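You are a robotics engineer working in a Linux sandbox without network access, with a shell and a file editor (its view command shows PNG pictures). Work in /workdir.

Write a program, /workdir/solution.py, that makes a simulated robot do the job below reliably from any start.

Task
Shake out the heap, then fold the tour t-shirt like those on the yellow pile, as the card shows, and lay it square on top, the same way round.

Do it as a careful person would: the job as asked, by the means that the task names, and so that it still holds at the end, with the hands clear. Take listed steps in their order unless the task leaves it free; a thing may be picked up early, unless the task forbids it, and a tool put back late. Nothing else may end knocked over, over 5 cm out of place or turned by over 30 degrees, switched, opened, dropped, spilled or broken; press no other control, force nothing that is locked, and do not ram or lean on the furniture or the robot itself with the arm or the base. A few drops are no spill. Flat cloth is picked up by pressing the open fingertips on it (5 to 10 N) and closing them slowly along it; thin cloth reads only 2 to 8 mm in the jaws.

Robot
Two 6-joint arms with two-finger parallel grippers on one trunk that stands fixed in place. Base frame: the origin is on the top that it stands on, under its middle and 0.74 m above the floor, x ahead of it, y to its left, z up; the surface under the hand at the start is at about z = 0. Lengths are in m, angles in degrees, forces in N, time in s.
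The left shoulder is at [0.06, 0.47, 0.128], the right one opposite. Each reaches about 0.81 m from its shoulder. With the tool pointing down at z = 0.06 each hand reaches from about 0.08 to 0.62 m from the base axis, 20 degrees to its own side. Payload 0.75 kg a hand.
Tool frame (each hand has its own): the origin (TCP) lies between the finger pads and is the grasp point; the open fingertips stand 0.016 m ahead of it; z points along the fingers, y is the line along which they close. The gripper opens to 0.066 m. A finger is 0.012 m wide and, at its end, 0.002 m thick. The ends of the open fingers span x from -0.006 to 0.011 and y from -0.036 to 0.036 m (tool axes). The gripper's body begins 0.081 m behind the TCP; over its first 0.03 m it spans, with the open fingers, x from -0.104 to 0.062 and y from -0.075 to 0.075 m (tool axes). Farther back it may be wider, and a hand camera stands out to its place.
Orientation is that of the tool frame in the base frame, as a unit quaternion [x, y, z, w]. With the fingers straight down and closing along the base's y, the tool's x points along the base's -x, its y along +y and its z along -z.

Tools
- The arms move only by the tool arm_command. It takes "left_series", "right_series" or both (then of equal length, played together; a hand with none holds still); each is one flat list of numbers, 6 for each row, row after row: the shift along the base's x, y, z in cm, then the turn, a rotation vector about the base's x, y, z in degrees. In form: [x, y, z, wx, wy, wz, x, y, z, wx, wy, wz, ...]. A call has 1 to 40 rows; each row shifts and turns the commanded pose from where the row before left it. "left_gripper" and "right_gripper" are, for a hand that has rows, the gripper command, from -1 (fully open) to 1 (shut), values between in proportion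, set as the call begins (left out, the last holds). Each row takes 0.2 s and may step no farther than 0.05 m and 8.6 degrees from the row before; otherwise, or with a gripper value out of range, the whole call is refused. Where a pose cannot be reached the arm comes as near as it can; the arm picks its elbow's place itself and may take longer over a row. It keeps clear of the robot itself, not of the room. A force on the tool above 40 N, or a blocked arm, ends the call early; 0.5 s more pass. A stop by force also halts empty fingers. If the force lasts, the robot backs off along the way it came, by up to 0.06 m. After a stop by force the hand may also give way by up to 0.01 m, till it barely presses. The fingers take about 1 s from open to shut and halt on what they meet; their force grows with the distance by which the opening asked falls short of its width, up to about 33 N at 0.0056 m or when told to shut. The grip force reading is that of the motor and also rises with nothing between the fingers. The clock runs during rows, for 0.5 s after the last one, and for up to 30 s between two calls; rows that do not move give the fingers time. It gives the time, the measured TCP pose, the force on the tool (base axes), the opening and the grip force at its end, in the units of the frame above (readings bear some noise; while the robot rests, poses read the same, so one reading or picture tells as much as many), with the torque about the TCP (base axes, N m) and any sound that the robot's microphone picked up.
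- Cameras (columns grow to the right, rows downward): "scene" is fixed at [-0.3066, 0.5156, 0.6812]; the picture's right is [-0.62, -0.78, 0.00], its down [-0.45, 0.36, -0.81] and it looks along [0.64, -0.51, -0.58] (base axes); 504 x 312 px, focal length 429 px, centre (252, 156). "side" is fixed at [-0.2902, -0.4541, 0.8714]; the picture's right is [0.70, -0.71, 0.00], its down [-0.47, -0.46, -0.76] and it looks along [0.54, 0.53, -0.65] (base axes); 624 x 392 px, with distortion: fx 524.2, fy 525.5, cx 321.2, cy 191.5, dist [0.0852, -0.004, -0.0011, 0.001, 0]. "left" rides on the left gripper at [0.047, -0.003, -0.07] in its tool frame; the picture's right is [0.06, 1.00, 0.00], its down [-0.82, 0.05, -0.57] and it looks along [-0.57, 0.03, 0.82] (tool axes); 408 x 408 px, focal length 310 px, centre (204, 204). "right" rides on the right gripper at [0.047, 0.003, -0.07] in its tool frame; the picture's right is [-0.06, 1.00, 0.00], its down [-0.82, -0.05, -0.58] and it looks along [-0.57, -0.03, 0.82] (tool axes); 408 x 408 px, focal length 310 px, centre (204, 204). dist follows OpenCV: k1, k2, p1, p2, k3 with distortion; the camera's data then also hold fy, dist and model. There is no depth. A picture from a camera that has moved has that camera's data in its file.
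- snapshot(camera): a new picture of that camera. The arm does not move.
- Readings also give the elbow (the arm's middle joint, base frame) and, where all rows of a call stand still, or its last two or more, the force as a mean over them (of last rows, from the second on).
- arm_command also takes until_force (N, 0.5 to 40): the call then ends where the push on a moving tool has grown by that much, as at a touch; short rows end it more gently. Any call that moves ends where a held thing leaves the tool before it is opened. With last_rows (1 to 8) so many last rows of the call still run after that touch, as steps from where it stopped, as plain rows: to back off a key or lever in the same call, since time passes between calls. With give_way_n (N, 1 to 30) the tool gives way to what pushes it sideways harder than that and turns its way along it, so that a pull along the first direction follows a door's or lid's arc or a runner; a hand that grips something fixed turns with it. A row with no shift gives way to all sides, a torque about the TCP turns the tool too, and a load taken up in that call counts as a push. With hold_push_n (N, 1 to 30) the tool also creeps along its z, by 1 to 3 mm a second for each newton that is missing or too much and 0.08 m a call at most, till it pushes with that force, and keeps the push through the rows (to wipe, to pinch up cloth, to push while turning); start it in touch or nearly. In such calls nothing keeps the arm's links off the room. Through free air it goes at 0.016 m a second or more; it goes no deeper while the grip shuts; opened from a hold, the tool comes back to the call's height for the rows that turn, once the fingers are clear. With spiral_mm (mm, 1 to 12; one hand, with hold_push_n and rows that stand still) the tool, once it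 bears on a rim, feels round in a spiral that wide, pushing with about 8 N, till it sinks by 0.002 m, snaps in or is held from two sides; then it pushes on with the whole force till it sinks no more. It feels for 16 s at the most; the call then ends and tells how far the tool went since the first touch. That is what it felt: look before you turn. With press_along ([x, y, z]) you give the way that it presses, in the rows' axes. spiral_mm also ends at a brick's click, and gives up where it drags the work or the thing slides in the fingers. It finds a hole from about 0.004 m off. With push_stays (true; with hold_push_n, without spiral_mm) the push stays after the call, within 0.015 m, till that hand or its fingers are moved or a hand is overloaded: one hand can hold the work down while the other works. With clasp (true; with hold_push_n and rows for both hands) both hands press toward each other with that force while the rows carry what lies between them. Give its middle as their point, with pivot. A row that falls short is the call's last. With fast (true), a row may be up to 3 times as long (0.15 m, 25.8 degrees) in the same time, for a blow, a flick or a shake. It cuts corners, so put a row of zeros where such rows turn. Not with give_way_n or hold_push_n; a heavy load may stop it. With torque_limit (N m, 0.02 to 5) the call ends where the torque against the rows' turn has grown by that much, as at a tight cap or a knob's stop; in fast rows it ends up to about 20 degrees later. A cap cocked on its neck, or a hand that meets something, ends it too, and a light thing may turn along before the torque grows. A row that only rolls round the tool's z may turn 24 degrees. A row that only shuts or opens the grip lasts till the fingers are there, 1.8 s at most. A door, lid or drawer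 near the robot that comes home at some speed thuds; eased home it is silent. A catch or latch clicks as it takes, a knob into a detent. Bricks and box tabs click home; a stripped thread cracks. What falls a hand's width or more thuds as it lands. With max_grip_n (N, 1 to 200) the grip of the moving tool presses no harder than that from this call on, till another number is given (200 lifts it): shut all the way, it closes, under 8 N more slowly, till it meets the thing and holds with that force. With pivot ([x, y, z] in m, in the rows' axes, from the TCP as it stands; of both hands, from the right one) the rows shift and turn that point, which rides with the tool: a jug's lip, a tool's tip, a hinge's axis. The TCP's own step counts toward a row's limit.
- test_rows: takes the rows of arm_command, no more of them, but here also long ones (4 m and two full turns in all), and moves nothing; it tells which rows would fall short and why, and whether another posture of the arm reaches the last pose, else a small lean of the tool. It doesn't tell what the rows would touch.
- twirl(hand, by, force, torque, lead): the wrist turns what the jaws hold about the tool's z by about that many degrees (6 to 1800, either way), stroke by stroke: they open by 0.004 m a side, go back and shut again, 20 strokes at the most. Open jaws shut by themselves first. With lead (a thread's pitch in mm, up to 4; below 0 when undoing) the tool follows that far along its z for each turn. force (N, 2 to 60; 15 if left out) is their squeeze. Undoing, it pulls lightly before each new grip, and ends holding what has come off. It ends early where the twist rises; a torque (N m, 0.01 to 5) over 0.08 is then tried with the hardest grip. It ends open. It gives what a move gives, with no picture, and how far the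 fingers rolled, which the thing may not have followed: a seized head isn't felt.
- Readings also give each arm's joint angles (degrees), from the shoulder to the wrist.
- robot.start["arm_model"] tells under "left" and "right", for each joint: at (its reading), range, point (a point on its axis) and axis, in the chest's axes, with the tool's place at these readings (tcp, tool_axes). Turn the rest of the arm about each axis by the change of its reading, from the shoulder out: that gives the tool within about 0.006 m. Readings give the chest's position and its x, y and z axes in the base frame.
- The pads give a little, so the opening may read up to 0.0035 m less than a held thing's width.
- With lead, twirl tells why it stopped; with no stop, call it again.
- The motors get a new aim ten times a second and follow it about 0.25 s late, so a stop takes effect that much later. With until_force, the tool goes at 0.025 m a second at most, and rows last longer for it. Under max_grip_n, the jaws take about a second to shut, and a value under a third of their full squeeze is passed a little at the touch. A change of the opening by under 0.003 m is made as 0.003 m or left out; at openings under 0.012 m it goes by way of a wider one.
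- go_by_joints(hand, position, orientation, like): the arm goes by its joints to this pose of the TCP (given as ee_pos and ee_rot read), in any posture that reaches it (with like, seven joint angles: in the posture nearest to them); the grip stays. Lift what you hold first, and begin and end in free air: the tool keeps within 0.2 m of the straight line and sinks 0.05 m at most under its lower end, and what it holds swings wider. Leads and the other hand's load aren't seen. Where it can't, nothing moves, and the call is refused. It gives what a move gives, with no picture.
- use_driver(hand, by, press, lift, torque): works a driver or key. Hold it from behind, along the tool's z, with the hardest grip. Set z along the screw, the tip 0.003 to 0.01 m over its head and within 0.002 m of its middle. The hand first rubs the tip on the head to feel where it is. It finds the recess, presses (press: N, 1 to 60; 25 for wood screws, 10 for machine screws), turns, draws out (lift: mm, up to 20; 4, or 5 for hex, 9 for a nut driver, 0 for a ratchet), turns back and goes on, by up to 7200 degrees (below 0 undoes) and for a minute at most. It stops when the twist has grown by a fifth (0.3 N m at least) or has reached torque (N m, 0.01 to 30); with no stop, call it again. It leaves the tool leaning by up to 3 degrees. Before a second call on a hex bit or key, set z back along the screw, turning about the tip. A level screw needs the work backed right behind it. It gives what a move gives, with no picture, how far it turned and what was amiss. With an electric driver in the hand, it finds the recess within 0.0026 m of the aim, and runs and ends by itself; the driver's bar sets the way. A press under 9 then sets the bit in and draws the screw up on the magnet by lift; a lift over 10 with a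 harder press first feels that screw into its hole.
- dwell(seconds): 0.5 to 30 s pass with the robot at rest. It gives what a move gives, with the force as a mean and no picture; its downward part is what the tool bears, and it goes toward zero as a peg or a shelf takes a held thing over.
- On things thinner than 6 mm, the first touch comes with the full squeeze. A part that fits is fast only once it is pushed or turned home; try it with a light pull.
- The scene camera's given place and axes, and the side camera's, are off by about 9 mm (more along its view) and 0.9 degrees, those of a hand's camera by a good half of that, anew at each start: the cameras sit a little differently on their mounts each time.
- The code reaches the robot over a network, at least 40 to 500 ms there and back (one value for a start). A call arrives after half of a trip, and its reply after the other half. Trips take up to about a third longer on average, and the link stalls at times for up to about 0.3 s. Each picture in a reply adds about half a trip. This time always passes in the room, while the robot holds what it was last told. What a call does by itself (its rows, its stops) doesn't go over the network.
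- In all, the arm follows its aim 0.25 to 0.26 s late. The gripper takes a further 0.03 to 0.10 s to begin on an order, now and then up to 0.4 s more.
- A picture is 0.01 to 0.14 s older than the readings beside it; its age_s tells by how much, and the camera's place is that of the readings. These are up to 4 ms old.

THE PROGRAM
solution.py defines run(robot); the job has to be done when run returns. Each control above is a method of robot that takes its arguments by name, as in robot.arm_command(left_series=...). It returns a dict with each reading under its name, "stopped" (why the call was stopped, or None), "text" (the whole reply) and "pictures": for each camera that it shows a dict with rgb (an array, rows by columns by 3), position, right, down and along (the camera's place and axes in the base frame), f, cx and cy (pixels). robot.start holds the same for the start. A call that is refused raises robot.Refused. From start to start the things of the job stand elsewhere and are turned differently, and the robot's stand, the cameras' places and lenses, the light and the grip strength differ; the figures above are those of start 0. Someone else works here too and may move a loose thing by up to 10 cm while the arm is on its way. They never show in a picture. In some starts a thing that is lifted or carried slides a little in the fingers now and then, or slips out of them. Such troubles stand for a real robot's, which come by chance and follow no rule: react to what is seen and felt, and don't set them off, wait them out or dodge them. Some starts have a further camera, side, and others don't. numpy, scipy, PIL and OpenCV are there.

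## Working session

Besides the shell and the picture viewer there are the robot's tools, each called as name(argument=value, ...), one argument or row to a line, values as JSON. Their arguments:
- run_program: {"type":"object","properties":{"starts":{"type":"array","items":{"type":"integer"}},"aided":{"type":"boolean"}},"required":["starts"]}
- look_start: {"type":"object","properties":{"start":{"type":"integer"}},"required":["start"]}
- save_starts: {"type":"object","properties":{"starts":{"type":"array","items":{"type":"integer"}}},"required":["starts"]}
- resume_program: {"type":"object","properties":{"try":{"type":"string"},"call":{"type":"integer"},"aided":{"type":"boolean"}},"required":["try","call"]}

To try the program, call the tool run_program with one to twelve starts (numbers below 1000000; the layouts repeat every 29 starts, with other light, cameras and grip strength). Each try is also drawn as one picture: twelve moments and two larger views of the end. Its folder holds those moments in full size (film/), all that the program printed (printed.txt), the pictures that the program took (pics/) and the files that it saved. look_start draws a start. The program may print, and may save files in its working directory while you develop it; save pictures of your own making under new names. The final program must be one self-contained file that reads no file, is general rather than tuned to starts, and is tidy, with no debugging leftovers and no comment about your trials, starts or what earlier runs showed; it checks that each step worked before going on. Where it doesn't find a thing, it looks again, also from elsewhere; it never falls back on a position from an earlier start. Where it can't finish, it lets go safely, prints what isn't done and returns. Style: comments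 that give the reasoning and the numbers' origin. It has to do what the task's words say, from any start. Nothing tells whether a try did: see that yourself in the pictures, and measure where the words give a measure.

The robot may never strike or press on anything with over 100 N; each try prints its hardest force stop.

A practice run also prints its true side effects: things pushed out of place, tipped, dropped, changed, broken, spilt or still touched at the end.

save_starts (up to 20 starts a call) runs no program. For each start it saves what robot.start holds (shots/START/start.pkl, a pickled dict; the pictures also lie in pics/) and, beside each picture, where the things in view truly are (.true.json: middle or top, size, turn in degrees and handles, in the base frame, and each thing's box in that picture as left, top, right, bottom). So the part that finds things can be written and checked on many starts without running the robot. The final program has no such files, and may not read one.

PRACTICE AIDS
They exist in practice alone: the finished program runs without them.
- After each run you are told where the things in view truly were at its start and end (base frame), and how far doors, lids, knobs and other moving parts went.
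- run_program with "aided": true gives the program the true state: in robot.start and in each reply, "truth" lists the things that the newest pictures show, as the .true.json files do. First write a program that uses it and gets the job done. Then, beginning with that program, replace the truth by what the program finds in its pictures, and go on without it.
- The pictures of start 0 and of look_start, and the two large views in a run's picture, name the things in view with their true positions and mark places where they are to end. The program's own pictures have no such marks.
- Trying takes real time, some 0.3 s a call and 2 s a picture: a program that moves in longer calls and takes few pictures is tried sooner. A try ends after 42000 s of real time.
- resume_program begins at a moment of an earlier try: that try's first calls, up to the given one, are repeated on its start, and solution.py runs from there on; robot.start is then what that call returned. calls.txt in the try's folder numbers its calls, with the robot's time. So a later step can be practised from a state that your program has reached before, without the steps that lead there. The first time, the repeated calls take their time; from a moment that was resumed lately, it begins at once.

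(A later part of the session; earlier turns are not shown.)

```bash
cd /workdir; mkdir -p dev view; cat > dev/mont.py <<'E'
import pickle, numpy as np, cv2, json
ims=[]
for s in range(29):
    d=pickle.load(open(f'shots/{s}/start.pkl','rb'))
    t=json.load(open(f'shots/{s}/pics/000_scene.true.json'))['things']
    print('---',s,list(d['pictures']), d['left_ee_pos'], d['right_ee_pos'], d['chest position'], d['arm_model']['left']['point'][1], d['arm_model']['right']['point'][1])
    for c in ('scene','side'):
        if c in d['pictures']:
            p=d['pictures'][c]; print('  ',c,p['position'],p['along'],p['f'],p['rgb'].shape,p.get('dist'))
    for x in t:
        print('    ',x['name'],x['centre'],x.get('size'),x.get('yaw'),x.get('foot_top_z'),x.get('top_z'),x.get('lies_open'))
    im=d['pictures']['scene']['rgb'][:,:,::-1].copy()
    im=cv2.resize(im,(504,312))
    cv2.putText(im,str(s),(5,25),0,0.9,(0,0,255),2)
    ims.append(im)
ims+= [np.zeros_like(ims[0])]*3
for k in range(2):
    rows=[np.hstack(ims[k*16+i*4:k*16+i*4+4]) for i in range(4)]
    cv2.imwrite(f'view/scenes{k}.jpg',np.vstack(rows))
E
python3 dev/mont.py
```

```text
--- 0 ['scene', 'right', 'left', 'side'] [0.2608, 0.3279, 0.3431] [0.3949, -0.47, 0.2021] [-0.0001, -0.0001, 0.128] [0.06, 0.47, 0.0] [0.06, -0.47, 0.0]
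   scene [-0.3066  0.5156  0.6812] [ 0.6371 -0.5077 -0.5799] 428.6 (312, 504, 3) None
   side [-0.2902 -0.4541  0.8714] [ 0.5422  0.5309 -0.6513] 524.2 (392, 624, 3) [ 0.0852 -0.004  -0.0011  0.001   0.    ]
     tour t-shirt [0.127, 0.139, 0.035] None None None 0.104 0.17
     orange patch plug [0.278, -0.539, 0.007] [0.014, 0.014, 0.068] 11.0 [0.0, 0.014] None None
     orange patch plug [0.242, -0.539, 0.007] [0.014, 0.014, 0.068] 172.0 [0.0, 0.014] None None
     red patch plug [0.203, -0.539, 0.007] [0.014, 0.014, 0.068] 8.0 [0.0, 0.014] None None
     orange patch lead [0.26, -0.65, 0.003] None None None 0.007 None
     folding card [0.556, -0.136, 0.133] [0.42, 0.193, 0.265] -95.0 [0.0, 0.265] None None
     folded tour t-shirt [0.061, -0.228, 0.031] [0.215, 0.244, 0.021] -74.0 [0.021, 0.041] None None
--- 1 ['scene', 'right', 'left', 'side'] [0.3413, 0.4505, 0.2908] [0.3947, -0.4702, 0.2019] [0.0001, 0.0, 0.128] [0.06, 0.47, 0.0] [0.06, -0.47, 0.0]
   scene [ 0.0047 -0.5715  0.9216] [ 0.2473  0.5448 -0.8012] 399.2 (312, 504, 3) None
   side [-0.0465  0.6047  0.8552] [ 0.3604 -0.5774 -0.7327] 524.2 (392, 624, 3) [ 0.0852 -0.004  -0.0011  0.001   0.    ]
     tour t-shirt [0.186, 0.163, 0.036] None None None 0.132 0.17
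     orange patch plug [0.328, -0.489, 0.007] [0.014, 0.014, 0.068] 11.0 [0.0, 0.014] None None
     orange patch plug [0.292, -0.489, 0.007] [0.014, 0.014, 0.068] 172.0 [0.0, 0.014] None None
     red patch plug [0.253, -0.489, 0.007] [0.014, 0.014, 0.068] 8.0 [0.0, 0.014] None None
     orange patch lead [0.31, -0.6, 0.003] None None None 0.007 None
     red patch plug [0.217, -0.489, 0.007] [0.014, 0.014, 0.068] 155.0 [0.0, 0.014] None None
     red patch lead [0.235, -0.6, 0.003] None None None 0.007 None
     folded tour t-shirt [0.168, -0.239, 0.031] [0.215, 0.244, 0.021] -118.0 [0.021, 0.041] None None
     folded tour t-shirt [0.16, -0.242, 0.01] [0.215, 0.244, 0.021] -121.0 [0.0, 0.021] None None
--- 2 ['scene', 'right', 'left', 'side'] [0.2771, 0.3838, 0.34] [0.3949, -0.4697, 0.202] [-0.0001, -0.0, 0.128] [0.06, 0.47, 0.0] [0.06, -0.47, 0.0]
   scene [-0.2774  0.5099  0.6853] [ 0.664  -0.4722 -0.5797] 428.6 (312, 504, 3) None
   side [-0.0175 -0.6035  0.8581] [ 0.2927  0.5981 -0.746 ] 503.3 (392, 624, 3) [ 0.0852 -0.004  -0.0011  0.001   0.    ]
     tour t-shirt [0.186, 0.163, 0.036] None None None 0.132 0.17
     orange patch plug [0.328, -0.489, 0.007] [0.014, 0.014, 0.068] 11.0 [0.0, 0.014] None None
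     orange patch plug [0.292, -0.489, 0.007] [0.014, 0.014, 0.068] 172.0 [0.0, 0.014] None None
     red patch plug [0.253, -0.489, 0.007] [0.014, 0.014, 0.068] 8.0 [0.0, 0.014] None None
     orange patch lead [0.31, -0.6, 0.003] None None None 0.007 None
     red patch plug [0.217, -0.489, 0.007] [0.014, 0.014, 0.068] 155.0 [0.0, 0.014] None None
     red patch lead [0.235, -0.6, 0.003] None None None 0.007 None
     folded tour t-shirt [0.12, -0.251, 0.031] [0.215, 0.244, 0.021] -95.0 [0.021, 0.041] None None
     folded tour t-shirt [0.114, -0.257, 0.01] [0.215, 0.244, 0.021] -98.0 [0.0, 0.021] None None
     folding card [0.629, -0.109, 0.133] [0.42, 0.193, 0.265] -87.0 [0.0, 0.265] None None
--- 3 ['scene', 'right', 'left', 'side'] [0.3036, 0.327, 0.3503] [0.395, -0.4699, 0.2022] [0.0001, 0.0001, 0.1281] [0.06, 0.47, 0.0] [0.06, -0.47, 0.0]
   scene [-0.2627  0.42    1.2039] [ 0.4436 -0.31   -0.8409] 428.6 (312, 504, 3) None
   side [ 0.0572 -0.5362  0.9185] [ 0.1946  0.5205 -0.8314] 434.7 (392, 624, 3) [ 0.0852 -0.004  -0.0011  0.001   0.    ]
     tour t-shirt [0.194, 0.177, 0.036] None None None 0.132 0.17
     orange patch plug [0.328, -0.489, 0.007] [0.014, 0.014, 0.068] 11.0 [0.0, 0.014] None None
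     orange patch plug [0.292, -0.489, 0.007] [0.014, 0.014, 0.068] 172.0 [0.0, 0.014] None None
     red patch plug [0.253, -0.489, 0.007] [0.014, 0.014, 0.068] 8.0 [0.0, 0.014] None None
     orange patch lead [0.31, -0.6, 0.003] None None None 0.007 None
     red patch plug [0.217, -0.489, 0.007] [0.014, 0.014, 0.068] 155.0 [0.0, 0.014] None None
     red patch lead [0.235, -0.6, 0.003] None None None 0.007 None
     folded tour t-shirt [0.153, -0.239, 0.031] [0.215, 0.244, 0.021] -97.0 [0.021, 0.041] None None
     folded tour t-shirt [0.147, -0.244, 0.01] [0.215, 0.244, 0.021] -99.0 [0.0, 0.021] None None
--- 4 ['scene', 'right', 'left', 'side'] [0.2474, 0.3376, 0.3462] [0.3943, -0.4702, 0.202] [-0.0, 0.0, 0.1279] [0.06, 0.47, 0.0] [0.06, -0.47, 0.0]
   scene [-0.3699  0.5285  1.0911] [ 0.5392 -0.4073 -0.7372] 428.6 (312, 504, 3) None
   side [ 0.0091 -0.6272  0.8389] [ 0.2719  0.6199 -0.7361] 491.5 (392, 624, 3) [ 0.0852 -0.004  -0.0011  0.001   0.    ]
     tour t-shirt [0.203, 0.151, 0.035] None None None 0.104 0.17
     orange patch plug [0.328, -0.489, 0.007] [0.014, 0.014, 0.068] 11.0 [0.0, 0.014] None None
     orange patch plug [0.292, -0.489, 0.007] [0.014, 0.014, 0.068] 172.0 [0.0, 0.014] None None
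     red patch plug [0.253, -0.489, 0.007] [0.014, 0.014, 0.068] 8.0 [0.0, 0.014] None None
     orange patch lead [0.31, -0.6, 0.003] None None None 0.007 None
     red patch plug [0.217, -0.489, 0.007] [0.014, 0.014, 0.068] 155.0 [0.0, 0.014] None None
     red patch lead [0.235, -0.6, 0.003] None None None 0.007 None
     folded tour t-shirt [0.156, -0.243, 0.031] [0.215, 0.244, 0.021] -81.0 [0.021, 0.041] None None
     folded tour t-shirt [0.152, -0.25, 0.01] [0.215, 0.244, 0.021] -84.0 [0.0, 0.021] None None
--- 5 ['scene', 'right', 'left', 'side'] [0.336, 0.3927, 0.3203] [0.3946, -0.4693, 0.2018] [-0.0, -0.0001, 0.128] [0.06, 0.47, 0.0] [0.06, -0.47, 0.0]
   scene [-0.2614  0.4533  0.7758] [ 0.6378 -0.3974 -0.6597] 428.6 (312, 504, 3) None
   side [-0.1142 -0.9005  1.0435] [ 0.2905  0.6694 -0.6837] 524.2 (392, 624, 3) [ 0.0852 -0.004  -0.0011  0.001   0.    ]
     tour t-shirt [0.194, 0.127, 0.036] None None None 0.132 0.17
     orange patch plug [0.328, -0.539, 0.007] [0.014, 0.014, 0.068] 11.0 [0.0, 0.014] None None
     orange patch plug [0.292, -0.539, 0.007] [0.014, 0.014, 0.068] 172.0 [0.0, 0.014] None None
     red patch plug [0.253, -0.539, 0.007] [0.014, 0.014, 0.068] 8.0 [0.0, 0.014] None None
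     red patch plug [0.217, -0.539, 0.007] [0.014, 0.014, 0.068] 155.0 [0.0, 0.014] None None
     orange patch lead [0.31, -0.65, 0.003] None None None 0.007 None
     red patch lead [0.235, -0.65, 0.003] None None None 0.007 None
     folded tour t-shirt [0.115, -0.21, 0.031] [0.215, 0.244, 0.021] -75.0 [0.021, 0.041] None None
     folded tour t-shirt [0.111, -0.217, 0.01] [0.215, 0.244, 0.021] -78.0 [0.0, 0.021] None None
--- 6 ['scene', 'right', 'left', 'side'] [0.2681, 0.3222, 0.3594] [0.3948, -0.4697, 0.2023] [0.0001, -0.0001, 0.128] [0.06, 0.47, 0.0] [0.06, -0.47, 0.0]
   scene [-0.1415 -0.6817  0.6953] [ 0.473   0.7064 -0.5266] 415.9 (312, 504, 3) None
   side [-0.3491  0.7457  0.89  ] [ 0.527  -0.6035 -0.5984] 524.2 (392, 624, 3) [ 0.0852 -0.004  -0.0011  0.001   0.    ]
     tour t-shirt [0.194, 0.177, 0.036] None None None 0.132 0.17
     orange patch plug [0.328, -0.489, 0.007] [0.014, 0.014, 0.068] 11.0 [0.0, 0.014] None None
     orange patch plug [0.292, -0.489, 0.007] [0.014, 0.014, 0.068] 172.0 [0.0, 0.014] None None
     red patch plug [0.253, -0.489, 0.007] [0.014, 0.014, 0.068] 8.0 [0.0, 0.014] None None
     orange patch lead [0.31, -0.6, 0.003] None None None 0.007 None
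     red patch plug [0.217, -0.489, 0.007] [0.014, 0.014, 0.068] 155.0 [0.0, 0.014] None None
     red patch lead [0.235, -0.6, 0.003] None None None 0.007 None
     folded tour t-shirt [0.164, -0.195, 0.031] [0.215, 0.244, 0.021] -83.0 [0.021, 0.041] None None
     folded tour t-shirt [0.159, -0.202, 0.01] [0.215, 0.244, 0.021] -85.0 [0.0, 0.021] None None
--- 7 ['scene', 'right', 'left', 'side'] [0.2838, 0.3082, 0.3454] [0.3948, -0.4698, 0.2025] [-0.0, 0.0, 0.1281] [0.06, 0.47, 0.0] [0.06, -0.47, 0.0]
   scene [-0.0199 -0.558   0.8893] [ 0.2704  0.632  -0.7262] 428.6 (312, 504, 3) None
   side [0.0722 0.4366 0.8878] [ 0.1821 -0.4996 -0.8469] 518.1 (392, 624, 3) [ 0.0852 -0.004  -0.0011  0.001   0.    ]
     tour t-shirt [0.186, 0.163, 0.036] None None None 0.132 0.17
     orange patch plug [0.328, -0.489, 0.007] [0.014, 0.014, 0.068] 11.0 [0.0, 0.014] None None
     orange patch plug [0.292, -0.489, 0.007] [0.014, 0.014, 0.068] 172.0 [0.0, 0.014] None None
     red patch plug [0.253, -0.489, 0.007] [0.014, 0.014, 0.068] 8.0 [0.0, 0.014] None None
     orange patch lead [0.31, -0.6, 0.003] None None None 0.007 None
     red patch plug [0.217, -0.489, 0.007] [0.014, 0.014, 0.068] 155.0 [0.0, 0.014] None None
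     red patch lead [0.235, -0.6, 0.003] None None None 0.007 None
     folded tour t-shirt [0.119, -0.227, 0.031] [0.215, 0.244, 0.021] -97.0 [0.021, 0.041] None None
     folded tour t-shirt [0.113, -0.232, 0.01] [0.215, 0.244, 0.021] -100.0 [0.0, 0.021] None None
     folding card [0.599, -0.092, 0.133] [0.42, 0.193, 0.265] -100.0 [0.0, 0.265] None None
--- 8 ['scene', 'right', 'left', 'side'] [0.2859, 0.3552, 0.2706] [0.3946, -0.4699, 0.202] [-0.0001, 0.0, 0.128] [0.06, 0.47, 0.0] [0.06, -0.47, 0.0]
   scene [-0.0289  0.3929  0.926 ] [ 0.3375 -0.3695 -0.8658] 312.9 (312, 504, 3) None
   side [-0.3653 -0.8202  0.9798] [ 0.5024  0.622  -0.6006] 524.2 (392, 624, 3) [ 0.0852 -0.004  -0.0011  0.001   0.    ]
     tour t-shirt [0.177, 0.189, 0.035] None None None 0.104 0.17
     orange patch plug [0.328, -0.489, 0.007] [0.014, 0.014, 0.068] 11.0 [0.0, 0.014] None None
     orange patch plug [0.292, -0.489, 0.007] [0.014, 0.014, 0.068] 172.0 [0.0, 0.014] None None
     red patch plug [0.253, -0.489, 0.007] [0.014, 0.014, 0.068] 8.0 [0.0, 0.014] None None
     orange patch lead [0.31, -0.6, 0.003] None None None 0.007 None
     red patch plug [0.217, -0.489, 0.007] [0.014, 0.014, 0.068] 155.0 [0.0, 0.014] None None
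     red patch lead [0.235, -0.6, 0.003] None None None 0.007 None
     folded tour t-shirt [0.16, -0.22, 0.031] [0.215, 0.244, 0.021] -79.0 [0.021, 0.041] None None
     folded tour t-shirt [0.155, -0.226, 0.01] [0.215, 0.244, 0.021] -82.0 [0.0, 0.021] None None
--- 9 ['scene', 'right', 'left', 'side'] [0.3158, 0.491, 0.2775] [0.3947, -0.4697, 0.202] [0.0001, -0.0, 0.128] [0.06, 0.47, 0.0] [0.06, -0.47, 0.0]
   scene [-0.2226  0.7128  1.2312] [ 0.4001 -0.5036 -0.7657] 428.6 (312, 504, 3) None
   side [ 0.02   -0.6813  0.8512] [ 0.2132  0.6422 -0.7363] 518.1 (392, 624, 3) [ 0.0852 -0.004  -0.0011  0.001   0.    ]
     tour t-shirt [0.153, 0.101, 0.035] None None None 0.104 0.17
     orange patch plug [0.278, -0.539, 0.007] [0.014, 0.014, 0.068] 11.0 [0.0, 0.014] None None
     orange patch plug [0.242, -0.539, 0.007] [0.014, 0.014, 0.068] 172.0 [0.0, 0.014] None None
     red patch plug [0.203, -0.539, 0.007] [0.014, 0.014, 0.068] 8.0 [0.0, 0.014] None None
     orange patch lead [0.26, -0.65, 0.003] None None None 0.007 None
     red patch plug [0.167, -0.539, 0.007] [0.014, 0.014, 0.068] 155.0 [0.0, 0.014] None None
     red patch lead [0.185, -0.65, 0.003] None None None 0.007 None
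     folded tour t-shirt [0.138, -0.21, 0.031] [0.215, 0.244, 0.021] -76.0 [0.021, 0.041] None None
     folded tour t-shirt [0.134, -0.217, 0.01] [0.215, 0.244, 0.021] -78.0 [0.0, 0.021] None None
--- 10 ['scene', 'right', 'left', 'side'] [0.2519, 0.3904, 0.3051] [0.3945, -0.4694, 0.2022] [0.0001, -0.0002, 0.1281] [0.06, 0.47, 0.0] [0.06, -0.47, 0.0]
   scene [-0.0514 -0.5526  0.8918] [ 0.3041  0.6295 -0.715 ] 428.6 (312, 504, 3) None
   side [0.0739 0.4902 0.915 ] [ 0.1789 -0.5584 -0.81  ] 524.2 (392, 624, 3) [ 0.0852 -0.004  -0.0011  0.001   0.    ]
     tour t-shirt [0.186, 0.113, 0.036] None None None 0.132 0.17
     orange patch plug [0.328, -0.539, 0.007] [0.014, 0.014, 0.068] 11.0 [0.0, 0.014] None None
     orange patch plug [0.292, -0.539, 0.007] [0.014, 0.014, 0.068] 172.0 [0.0, 0.014] None None
     red patch plug [0.253, -0.539, 0.007] [0.014, 0.014, 0.068] 8.0 [0.0, 0.014] None None
     red patch plug [0.217, -0.539, 0.007] [0.014, 0.014, 0.068] 155.0 [0.0, 0.014] None None
     orange patch lead [0.31, -0.65, 0.003] None None None 0.007 None
     red patch lead [0.235, -0.65, 0.003] None None None 0.007 None
     folded tour t-shirt [0.182, -0.192, 0.031] [0.215, 0.244, 0.021] -106.0 [0.021, 0.041] None None
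     folded tour t-shirt [0.175, -0.196, 0.01] [0.215, 0.244, 0.021] -109.0 [0.0, 0.021] None None
--- 11 ['scene', 'right', 'left', 'side'] [0.3094, 0.4554, 0.2997] [0.3944, -0.4698, 0.202] [-0.0, 0.0001, 0.128] [0.06, 0.47, 0.0] [0.06, -0.47, 0.0]
   scene [-0.3547 -0.5174  0.7169] [ 0.6306  0.5952 -0.4981] 428.6 (312, 504, 3) None
   side [0.0355 0.5718 0.9113] [ 0.2019 -0.5476 -0.812 ] 494.9 (392, 624, 3) [ 0.0852 -0.004  -0.0011  0.001   0.    ]
     tour t-shirt [0.177, 0.139, 0.035] None None None 0.104 0.17
     orange patch plug [0.328, -0.539, 0.007] [0.014, 0.014, 0.068] 11.0 [0.0, 0.014] None None
     orange patch plug [0.292, -0.539, 0.007] [0.014, 0.014, 0.068] 172.0 [0.0, 0.014] None None
     red patch plug [0.253, -0.539, 0.007] [0.014, 0.014, 0.068] 8.0 [0.0, 0.014] None None
     red patch plug [0.217, -0.539, 0.007] [0.014, 0.014, 0.068] 155.0 [0.0, 0.014] None None
     orange patch lead [0.31, -0.65, 0.003] None None None 0.007 None
     red patch lead [0.235, -0.65, 0.003] None None None 0.007 None
     folded tour t-shirt [0.177, -0.208, 0.031] [0.215, 0.244, 0.021] -76.0 [0.021, 0.041] None None
     folded tour t-shirt [0.173, -0.215, 0.01] [0.215, 0.244, 0.021] -79.0 [0.0, 0.021] None None
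     folding card [0.61, -0.1, 0.133] [0.42, 0.193, 0.265] -98.0 [0.0, 0.265] None None
--- 12 ['scene', 'right', 'left', 'side'] [0.281, 0.3888, 0.2908] [0.3962, -0.4696, 0.2838] [-0.0, 0.0, 0.128] [0.06, 0.47, 0.0] [0.06, -0.47, 0.0]
   scene [-0.1908  0.5325  0.7515] [ 0.4754 -0.6482 -0.5948] 428.6 (312, 504, 3) None
   side [ 0.165  -0.5855  0.9213] [ 0.0945  0.5712 -0.8154] 381.2 (392, 624, 3) [ 0.0852 -0.004  -0.0011  0.001   0.    ]
     tour t-shirt [0.203, 0.101, 0.035] None None None 0.104 0.17
     orange patch plug [0.328, -0.539, 0.007] [0.014, 0.014, 0.068] 11.0 [0.0, 0.014] None None
     orange patch plug [0.292, -0.539, 0.007] [0.014, 0.014, 0.068] 172.0 [0.0, 0.014] None None
     red patch plug [0.253, -0.539, 0.007] [0.014, 0.014, 0.068] 8.0 [0.0, 0.014] None None
     red patch plug [0.217, -0.539, 0.007] [0.014, 0.014, 0.068] 155.0 [0.0, 0.014] None None
     orange patch lead [0.31, -0.65, 0.003] None None None 0.007 None
     red patch lead [0.235, -0.65, 0.003] None None None 0.007 None
     folded tour t-shirt [0.182, -0.245, 0.031] [0.215, 0.244, 0.021] -62.0 [0.021, 0.041] None None
     folded tour t-shirt [0.18, -0.253, 0.01] [0.215, 0.244, 0.021] -64.0 [0.0, 0.021] None None
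--- 13 ['scene', 'right', 'left', 'side'] [0.2646, 0.3252, 0.3468] [0.3947, -0.4697, 0.202] [0.0, -0.0, 0.1281] [0.06, 0.47, 0.0] [0.06, -0.47, 0.0]
< truncated lines 159-186 >
...328, -0.489, 0.007] [0.014, 0.014, 0.068] 11.0 [0.0, 0.014] None None
     orange patch plug [0.292, -0.489, 0.007] [0.014, 0.014, 0.068] 172.0 [0.0, 0.014] None None
     red patch plug [0.253, -0.489, 0.007] [0.014, 0.014, 0.068] 8.0 [0.0, 0.014] None None
     orange patch lead [0.31, -0.6, 0.003] None None None 0.007 None
     red patch plug [0.217, -0.489, 0.007] [0.014, 0.014, 0.068] 155.0 [0.0, 0.014] None None
     red patch lead [0.235, -0.6, 0.003] None None None 0.007 None
     folded tour t-shirt [0.117, -0.196, 0.031] [0.215, 0.244, 0.021] -74.0 [0.021, 0.041] None None
     folded tour t-shirt [0.113, -0.204, 0.01] [0.215, 0.244, 0.021] -76.0 [0.0, 0.021] None None
--- 16 ['scene', 'right', 'left', 'side'] [0.2821, 0.3455, 0.3672] [0.395, -0.4697, 0.2023] [-0.0001, -0.0001, 0.128] [0.06, 0.47, 0.0] [0.06, -0.47, 0.0]
   scene [-0.1718  0.294   0.9035] [ 0.5027 -0.26   -0.8244] 386.9 (312, 504, 3) None
   side [ 0.0577 -0.5712  0.9036] [ 0.1845  0.5396 -0.8214] 465.1 (392, 624, 3) [ 0.0852 -0.004  -0.0011  0.001   0.    ]
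     tour t-shirt [0.186, 0.113, 0.036] None None None 0.132 0.17
     orange patch plug [0.328, -0.539, 0.007] [0.014, 0.014, 0.068] 11.0 [0.0, 0.014] None None
     orange patch plug [0.292, -0.539, 0.007] [0.014, 0.014, 0.068] 172.0 [0.0, 0.014] None None
     red patch plug [0.253, -0.539, 0.007] [0.014, 0.014, 0.068] 8.0 [0.0, 0.014] None None
     red patch plug [0.217, -0.539, 0.007] [0.014, 0.014, 0.068] 155.0 [0.0, 0.014] None None
     orange patch lead [0.31, -0.65, 0.003] None None None 0.007 None
     red patch lead [0.235, -0.65, 0.003] None None None 0.007 None
     folded tour t-shirt [0.104, -0.204, 0.031] [0.215, 0.244, 0.021] -86.0 [0.021, 0.041] None None
     folded tour t-shirt [0.099, -0.21, 0.01] [0.215, 0.244, 0.021] -88.0 [0.0, 0.021] None None
--- 17 ['scene', 'right', 'left', 'side'] [0.3085, 0.3431, 0.2715] [0.3948, -0.4698, 0.2021] [0.0, 0.0001, 0.1283] [0.06, 0.47, 0.0] [0.06, -0.47, 0.0]
   scene [ 0.0408 -0.6388  0.8381] [ 0.2229  0.6269 -0.7465] 390.2 (312, 504, 3) None
   side [-0.1401  0.6967  1.09  ] [ 0.3389 -0.6011 -0.7238] 524.2 (392, 624, 3) [ 0.0852 -0.004  -0.0011  0.001   0.    ]
     tour t-shirt [0.194, 0.127, 0.036] None None None 0.132 0.17
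     orange patch plug [0.328, -0.539, 0.007] [0.014, 0.014, 0.068] 11.0 [0.0, 0.014] None None
     orange patch plug [0.292, -0.539, 0.007] [0.014, 0.014, 0.068] 172.0 [0.0, 0.014] None None
     red patch plug [0.253, -0.539, 0.007] [0.014, 0.014, 0.068] 8.0 [0.0, 0.014] None None
     red patch plug [0.217, -0.539, 0.007] [0.014, 0.014, 0.068] 155.0 [0.0, 0.014] None None
     orange patch lead [0.31, -0.65, 0.003] None None None 0.007 None
     red patch lead [0.235, -0.65, 0.003] None None None 0.007 None
     folded tour t-shirt [0.148, -0.211, 0.031] [0.215, 0.244, 0.021] -77.0 [0.021, 0.041] None None
     folded tour t-shirt [0.144, -0.218, 0.01] [0.215, 0.244, 0.021] -80.0 [0.0, 0.021] None None
     folding card [0.612, -0.097, 0.133] [0.42, 0.193, 0.265] -95.0 [0.0, 0.265] None None
--- 18 ['scene', 'right', 'left', 'side'] [0.2894, 0.3029, 0.3336] [0.3951, -0.4697, 0.2023] [-0.0, -0.0, 0.1279] [0.06, 0.47, 0.0] [0.06, -0.47, 0.0]
   scene [-0.2011  0.3804  0.8376] [ 0.5259 -0.3614 -0.7699] 394.8 (312, 504, 3) None
   side [-0.414  -0.6791  1.086 ] [ 0.5562  0.5064 -0.6589] 524.2 (392, 624, 3) [ 0.0852 -0.004  -0.0011  0.001   0.    ]
     tour t-shirt [0.186, 0.163, 0.036] None None None 0.132 0.17
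     orange patch plug [0.328, -0.489, 0.007] [0.014, 0.014, 0.068] 11.0 [0.0, 0.014] None None
     orange patch plug [0.292, -0.489, 0.007] [0.014, 0.014, 0.068] 172.0 [0.0, 0.014] None None
     red patch plug [0.253, -0.489, 0.007] [0.014, 0.014, 0.068] 8.0 [0.0, 0.014] None None
     orange patch lead [0.31, -0.6, 0.003] None None None 0.007 None
     red patch plug [0.217, -0.489, 0.007] [0.014, 0.014, 0.068] 155.0 [0.0, 0.014] None None
     red patch lead [0.235, -0.6, 0.003] None None None 0.007 None
     folded tour t-shirt [0.14, -0.222, 0.031] [0.215, 0.244, 0.021] -77.0 [0.021, 0.041] None None
     folded tour t-shirt [0.136, -0.229, 0.01] [0.215, 0.244, 0.021] -79.0 [0.0, 0.021] None None
--- 19 ['scene', 'right', 'left', 'side'] [0.3188, 0.3841, 0.335] [0.2868, -0.0093, 0.2369] [0.0001, -0.0001, 0.128] [0.06, 0.47, 0.0] [0.06, -0.47, 0.0]
   scene [-0.388  -0.5177  1.1342] [ 0.5707  0.4338 -0.6973] 428.6 (312, 504, 3) None
   side [0.0381 0.6163 0.8753] [ 0.2053 -0.6563 -0.726 ] 524.2 (392, 624, 3) [ 0.0852 -0.004  -0.0011  0.001   0.    ]
     tour t-shirt [0.203, 0.101, 0.035] None None None 0.104 0.17
     folded tour t-shirt [0.168, -0.209, 0.031] [0.215, 0.244, 0.021] -84.0 [0.021, 0.041] None None
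     folded tour t-shirt [0.164, -0.216, 0.01] [0.215, 0.244, 0.021] -87.0 [0.0, 0.021] None None
     folding card [0.614, -0.157, 0.133] [0.42, 0.193, 0.265] -95.0 [0.0, 0.265] None None
--- 20 ['scene', 'right', 'left', 'side'] [0.2891, 0.3855, 0.3242] [0.3946, -0.469, 0.2023] [-0.0001, 0.0001, 0.128] [0.06, 0.47, 0.0] [0.06, -0.47, 0.0]
   scene [ 0.0358 -0.5738  0.9046] [ 0.2172  0.559  -0.8002] 367.8 (312, 504, 3) None
   side [-0.1838  0.3425  0.9044] [ 0.5027 -0.2829 -0.8168] 484.2 (392, 624, 3) [ 0.0852 -0.004  -0.0011  0.001   0.    ]
     tour t-shirt [0.177, 0.189, 0.035] None None None 0.104 0.17
     orange patch plug [0.328, -0.489, 0.007] [0.014, 0.014, 0.068] 11.0 [0.0, 0.014] None None
     orange patch plug [0.292, -0.489, 0.007] [0.014, 0.014, 0.068] 172.0 [0.0, 0.014] None None
     red patch plug [0.253, -0.489, 0.007] [0.014, 0.014, 0.068] 8.0 [0.0, 0.014] None None
     orange patch lead [0.31, -0.6, 0.003] None None None 0.007 None
     red patch plug [0.217, -0.489, 0.007] [0.014, 0.014, 0.068] 155.0 [0.0, 0.014] None None
     red patch lead [0.235, -0.6, 0.003] None None None 0.007 None
     folded tour t-shirt [0.13, -0.251, 0.031] [0.215, 0.244, 0.021] -90.0 [0.021, 0.041] None None
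     folded tour t-shirt [0.124, -0.257, 0.01] [0.215, 0.244, 0.021] -92.0 [0.0, 0.021] None None
--- 21 ['scene', 'right', 'left', 'side'] [0.3282, 0.4844, 0.3465] [0.3945, -0.4693, 0.2021] [-0.0, 0.0, 0.1278] [0.06, 0.47, 0.0] [0.06, -0.47, 0.0]
   scene [-0.3044  0.6013  0.7132] [ 0.6709 -0.4874 -0.5589] 428.6 (312, 504, 3) None
   side [-0.0989 -0.6843  0.7633] [ 0.4117  0.7019 -0.5812] 512.9 (392, 624, 3) [ 0.0852 -0.004  -0.0011  0.001   0.    ]
     tour t-shirt [0.177, 0.139, 0.035] None None None 0.104 0.17
     orange patch plug [0.328, -0.539, 0.007] [0.014, 0.014, 0.068] 11.0 [0.0, 0.014] None None
     orange patch plug [0.292, -0.539, 0.007] [0.014, 0.014, 0.068] 172.0 [0.0, 0.014] None None
     red patch plug [0.253, -0.539, 0.007] [0.014, 0.014, 0.068] 8.0 [0.0, 0.014] None None
     red patch plug [0.217, -0.539, 0.007] [0.014, 0.014, 0.068] 155.0 [0.0, 0.014] None None
     orange patch lead [0.31, -0.65, 0.003] None None None 0.007 None
     red patch lead [0.235, -0.65, 0.003] None None None 0.007 None
     folded tour t-shirt [0.128, -0.231, 0.031] [0.215, 0.244, 0.021] -80.0 [0.021, 0.041] None None
     folded tour t-shirt [0.124, -0.238, 0.01] [0.215, 0.244, 0.021] -82.0 [0.0, 0.021] None None
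     folding card [0.625, -0.137, 0.133] [0.42, 0.193, 0.265] -88.0 [0.0, 0.265] None None
--- 22 ['scene', 'right', 'left', 'side'] [0.3467, 0.0669, 0.2369] [0.3088, -0.1717, 0.2385] [-0.0001, -0.0001, 0.1279] [0.06, 0.47, 0.0] [0.06, -0.47, 0.0]
   scene [-0.1123  0.5585  0.8371] [ 0.3294 -0.6124 -0.7187] 428.6 (312, 504, 3) None
   side [-0.0076  1.3868  1.0909] [ 0.1172 -0.8241 -0.5541] 524.2 (392, 624, 3) [ 0.0852 -0.004  -0.0011  0.001   0.    ]
     tour t-shirt [0.362, -0.046, 0.035] None None None 0.104 0.17
     folded tour t-shirt [0.116, 0.2, 0.031] [0.215, 0.244, 0.021] 144.0 [0.021, 0.041] None None
     folded tour t-shirt [0.115, 0.208, 0.01] [0.215, 0.244, 0.021] 141.0 [0.0, 0.021] None None
--- 23 ['scene', 'right', 'left', 'side'] [0.3013, 0.4563, 0.3178] [0.3949, -0.4696, 0.2019] [0.0001, -0.0, 0.128] [0.06, 0.47, 0.0] [0.06, -0.47, 0.0]
   scene [-0.2588 -0.6547  0.6737] [ 0.588   0.6589 -0.4693] 406.2 (312, 504, 3) None
   side [-0.0674  0.4872  0.9431] [ 0.3543 -0.4675 -0.8099] 454.4 (392, 624, 3) [ 0.0852 -0.004  -0.0011  0.001   0.    ]
     tour t-shirt [0.177, 0.189, 0.035] None None None 0.104 0.17
     orange patch plug [0.328, -0.489, 0.007] [0.014, 0.014, 0.068] 11.0 [0.0, 0.014] None None
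     orange patch plug [0.292, -0.489, 0.007] [0.014, 0.014, 0.068] 172.0 [0.0, 0.014] None None
     red patch plug [0.253, -0.489, 0.007] [0.014, 0.014, 0.068] 8.0 [0.0, 0.014] None None
     orange patch lead [0.31, -0.6, 0.003] None None None 0.007 None
     red patch plug [0.217, -0.489, 0.007] [0.014, 0.014, 0.068] 155.0 [0.0, 0.014] None None
     red patch lead [0.235, -0.6, 0.003] None None None 0.007 None
     folded tour t-shirt [0.106, -0.189, 0.031] [0.215, 0.244, 0.021] -83.0 [0.021, 0.041] None None
     folded tour t-shirt [0.101, -0.195, 0.01] [0.215, 0.244, 0.021] -85.0 [0.0, 0.021] None None
--- 24 ['scene', 'right', 'left', 'side'] [0.268, 0.374, 0.2893] [0.3949, -0.4695, 0.2019] [-0.0002, -0.0001, 0.1279] [0.06, 0.47, 0.0] [0.06, -0.47, 0.0]
   scene [-0.1358 -0.7865  1.1185] [ 0.31    0.5885 -0.7467] 428.6 (312, 504, 3) None
   side [0.0686 0.5213 0.8596] [ 0.2141 -0.5345 -0.8176] 524.2 (392, 624, 3) [ 0.0852 -0.004  -0.0011  0.001   0.    ]
     tour t-shirt [0.203, 0.151, 0.035] None None None 0.104 0.17
     orange patch plug [0.328, -0.489, 0.007] [0.014, 0.014, 0.068] 11.0 [0.0, 0.014] None None
     orange patch plug [0.292, -0.489, 0.007] [0.014, 0.014, 0.068] 172.0 [0.0, 0.014] None None
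     red patch plug [0.253, -0.489, 0.007] [0.014, 0.014, 0.068] 8.0 [0.0, 0.014] None None
     orange patch lead [0.31, -0.6, 0.003] None None None 0.007 None
     red patch plug [0.217, -0.489, 0.007] [0.014, 0.014, 0.068] 155.0 [0.0, 0.014] None None
     red patch lead [0.235, -0.6, 0.003] None None None 0.007 None
     folded tour t-shirt [0.155, -0.215, 0.031] [0.215, 0.244, 0.021] -74.0 [0.021, 0.041] None None
     folded tour t-shirt [0.151, -0.222, 0.01] [0.215, 0.244, 0.021] -76.0 [0.0, 0.021] None None
--- 25 ['scene', 'right', 'left', 'side'] [0.2848, 0.3074, 0.3498] [0.3948, -0.4693, 0.2022] [-0.0001, -0.0, 0.1282] [0.06, 0.47, 0.0] [0.06, -0.47, 0.0]
   scene [-0.2231  0.5238  0.6247] [ 0.5861 -0.5923 -0.5529] 428.6 (312, 504, 3) None
   side [-0.1007 -0.6438  0.7679] [ 0.421   0.665  -0.6169] 518.8 (392, 624, 3) [ 0.0852 -0.004  -0.0011  0.001   0.    ]
     tour t-shirt [0.177, 0.139, 0.035] None None None 0.104 0.17
     orange patch plug [0.328, -0.539, 0.007] [0.014, 0.014, 0.068] 11.0 [0.0, 0.014] None None
     orange patch plug [0.292, -0.539, 0.007] [0.014, 0.014, 0.068] 172.0 [0.0, 0.014] None None
     red patch plug [0.253, -0.539, 0.007] [0.014, 0.014, 0.068] 8.0 [0.0, 0.014] None None
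     red patch plug [0.217, -0.539, 0.007] [0.014, 0.014, 0.068] 155.0 [0.0, 0.014] None None
     orange patch lead [0.31, -0.65, 0.003] None None None 0.007 None
     red patch lead [0.235, -0.65, 0.003] None None None 0.007 None
     folded tour t-shirt [0.186, -0.244, 0.031] [0.215, 0.244, 0.021] -66.0 [0.021, 0.041] None None
     folded tour t-shirt [0.183, -0.251, 0.01] [0.215, 0.244, 0.021] -69.0 [0.0, 0.021] None None
--- 26 ['scene', 'right', 'left', 'side'] [0.3139, 0.3413, 0.3258] [0.3949, -0.4691, 0.2021] [-0.0, 0.0001, 0.1281] [0.06, 0.47, 0.0] [0.06, -0.47, 0.0]
   scene [-0.1819 -0.6144  0.761 ] [ 0.5135  0.626  -0.5869] 414.5 (312, 504, 3) None
   side [-0.0442  0.386   0.9165] [ 0.395  -0.3544 -0.8476] 431.4 (392, 624, 3) [ 0.0852 -0.004  -0.0011  0.001   0.    ]
     tour t-shirt [0.194, 0.177, 0.036] None None None 0.132 0.17
     orange patch plug [0.328, -0.489, 0.007] [0.014, 0.014, 0.068] 11.0 [0.0, 0.014] None None
     orange patch plug [0.292, -0.489, 0.007] [0.014, 0.014, 0.068] 172.0 [0.0, 0.014] None None
     red patch plug [0.253, -0.489, 0.007] [0.014, 0.014, 0.068] 8.0 [0.0, 0.014] None None
     orange patch lead [0.31, -0.6, 0.003] None None None 0.007 None
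     red patch plug [0.217, -0.489, 0.007] [0.014, 0.014, 0.068] 155.0 [0.0, 0.014] None None
     red patch lead [0.235, -0.6, 0.003] None None None 0.007 None
     folded tour t-shirt [0.177, -0.241, 0.031] [0.215, 0.244, 0.021] -81.0 [0.021, 0.041] None None
     folded tour t-shirt [0.172, -0.248, 0.01] [0.215, 0.244, 0.021] -84.0 [0.0, 0.021] None None
--- 27 ['scene', 'right', 'left', 'side'] [0.2953, 0.2971, 0.3158] [0.3945, -0.4702, 0.2018] [-0.0001, 0.0, 0.128] [0.06, 0.47, 0.0] [0.06, -0.47, 0.0]
   scene [-0.1751  0.5619  1.1412] [ 0.3847 -0.4841 -0.7859] 428.6 (312, 504, 3) None
   side [-0.2017 -0.7089  1.1417] [ 0.3866  0.5418 -0.7463] 524.2 (392, 624, 3) [ 0.0852 -0.004  -0.0011  0.001   0.    ]
     tour t-shirt [0.203, 0.101, 0.035] None None None 0.104 0.17
     orange patch plug [0.328, -0.539, 0.007] [0.014, 0.014, 0.068] 11.0 [0.0, 0.014] None None
     orange patch plug [0.292, -0.539, 0.007] [0.014, 0.014, 0.068] 172.0 [0.0, 0.014] None None
     red patch plug [0.253, -0.539, 0.007] [0.014, 0.014, 0.068] 8.0 [0.0, 0.014] None None
     red patch plug [0.217, -0.539, 0.007] [0.014, 0.014, 0.068] 155.0 [0.0, 0.014] None None
     orange patch lead [0.31, -0.65, 0.003] None None None 0.007 None
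     red patch lead [0.235, -0.65, 0.003] None None None 0.007 None
     folded tour t-shirt [0.152, -0.238, 0.031] [0.215, 0.244, 0.021] -73.0 [0.021, 0.041] None None
     folded tour t-shirt [0.148, -0.245, 0.01] [0.215, 0.244, 0.021] -76.0 [0.0, 0.021] None None
     folding card [0.594, -0.106, 0.133] [0.42, 0.193, 0.265] -99.0 [0.0, 0.265] None None
--- 28 ['scene', 'right', 'left', 'side'] [0.3797, 0.4274, 0.2919] [0.3948, -0.4691, 0.2023] [0.0, 0.0001, 0.1278] [0.06, 0.47, 0.0] [0.06, -0.47, 0.0]
   scene [-0.3089 -0.567   0.7428] [ 0.58    0.6481 -0.4935] 428.6 (312, 504, 3) None
   side [-0.272   0.4427  0.8447] [ 0.5928 -0.3376 -0.7312] 524.2 (392, 624, 3) [ 0.0852 -0.004  -0.0011  0.001   0.    ]
     tour t-shirt [0.177, 0.189, 0.035] None None None 0.104 0.17
     orange patch plug [0.328, -0.489, 0.007] [0.014, 0.014, 0.068] 11.0 [0.0, 0.014] None None
     orange patch plug [0.292, -0.489, 0.007] [0.014, 0.014, 0.068] 172.0 [0.0, 0.014] None None
     red patch plug [0.253, -0.489, 0.007] [0.014, 0.014, 0.068] 8.0 [0.0, 0.014] None None
     orange patch lead [0.31, -0.6, 0.003] None None None 0.007 None
     red patch plug [0.217, -0.489, 0.007] [0.014, 0.014, 0.068] 155.0 [0.0, 0.014] None None
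     red patch lead [0.235, -0.6, 0.003] None None None 0.007 None
     folded tour t-shirt [0.158, -0.17, 0.031] [0.215, 0.244, 0.021] -89.0 [0.021, 0.041] None None
     folded tour t-shirt [0.153, -0.176, 0.01] [0.215, 0.244, 0.021] -92.0 [0.0, 0.021] None None
     folding card [0.594, -0.083, 0.133] [0.42, 0.193, 0.265] -90.0 [0.0, 0.265] None None
```

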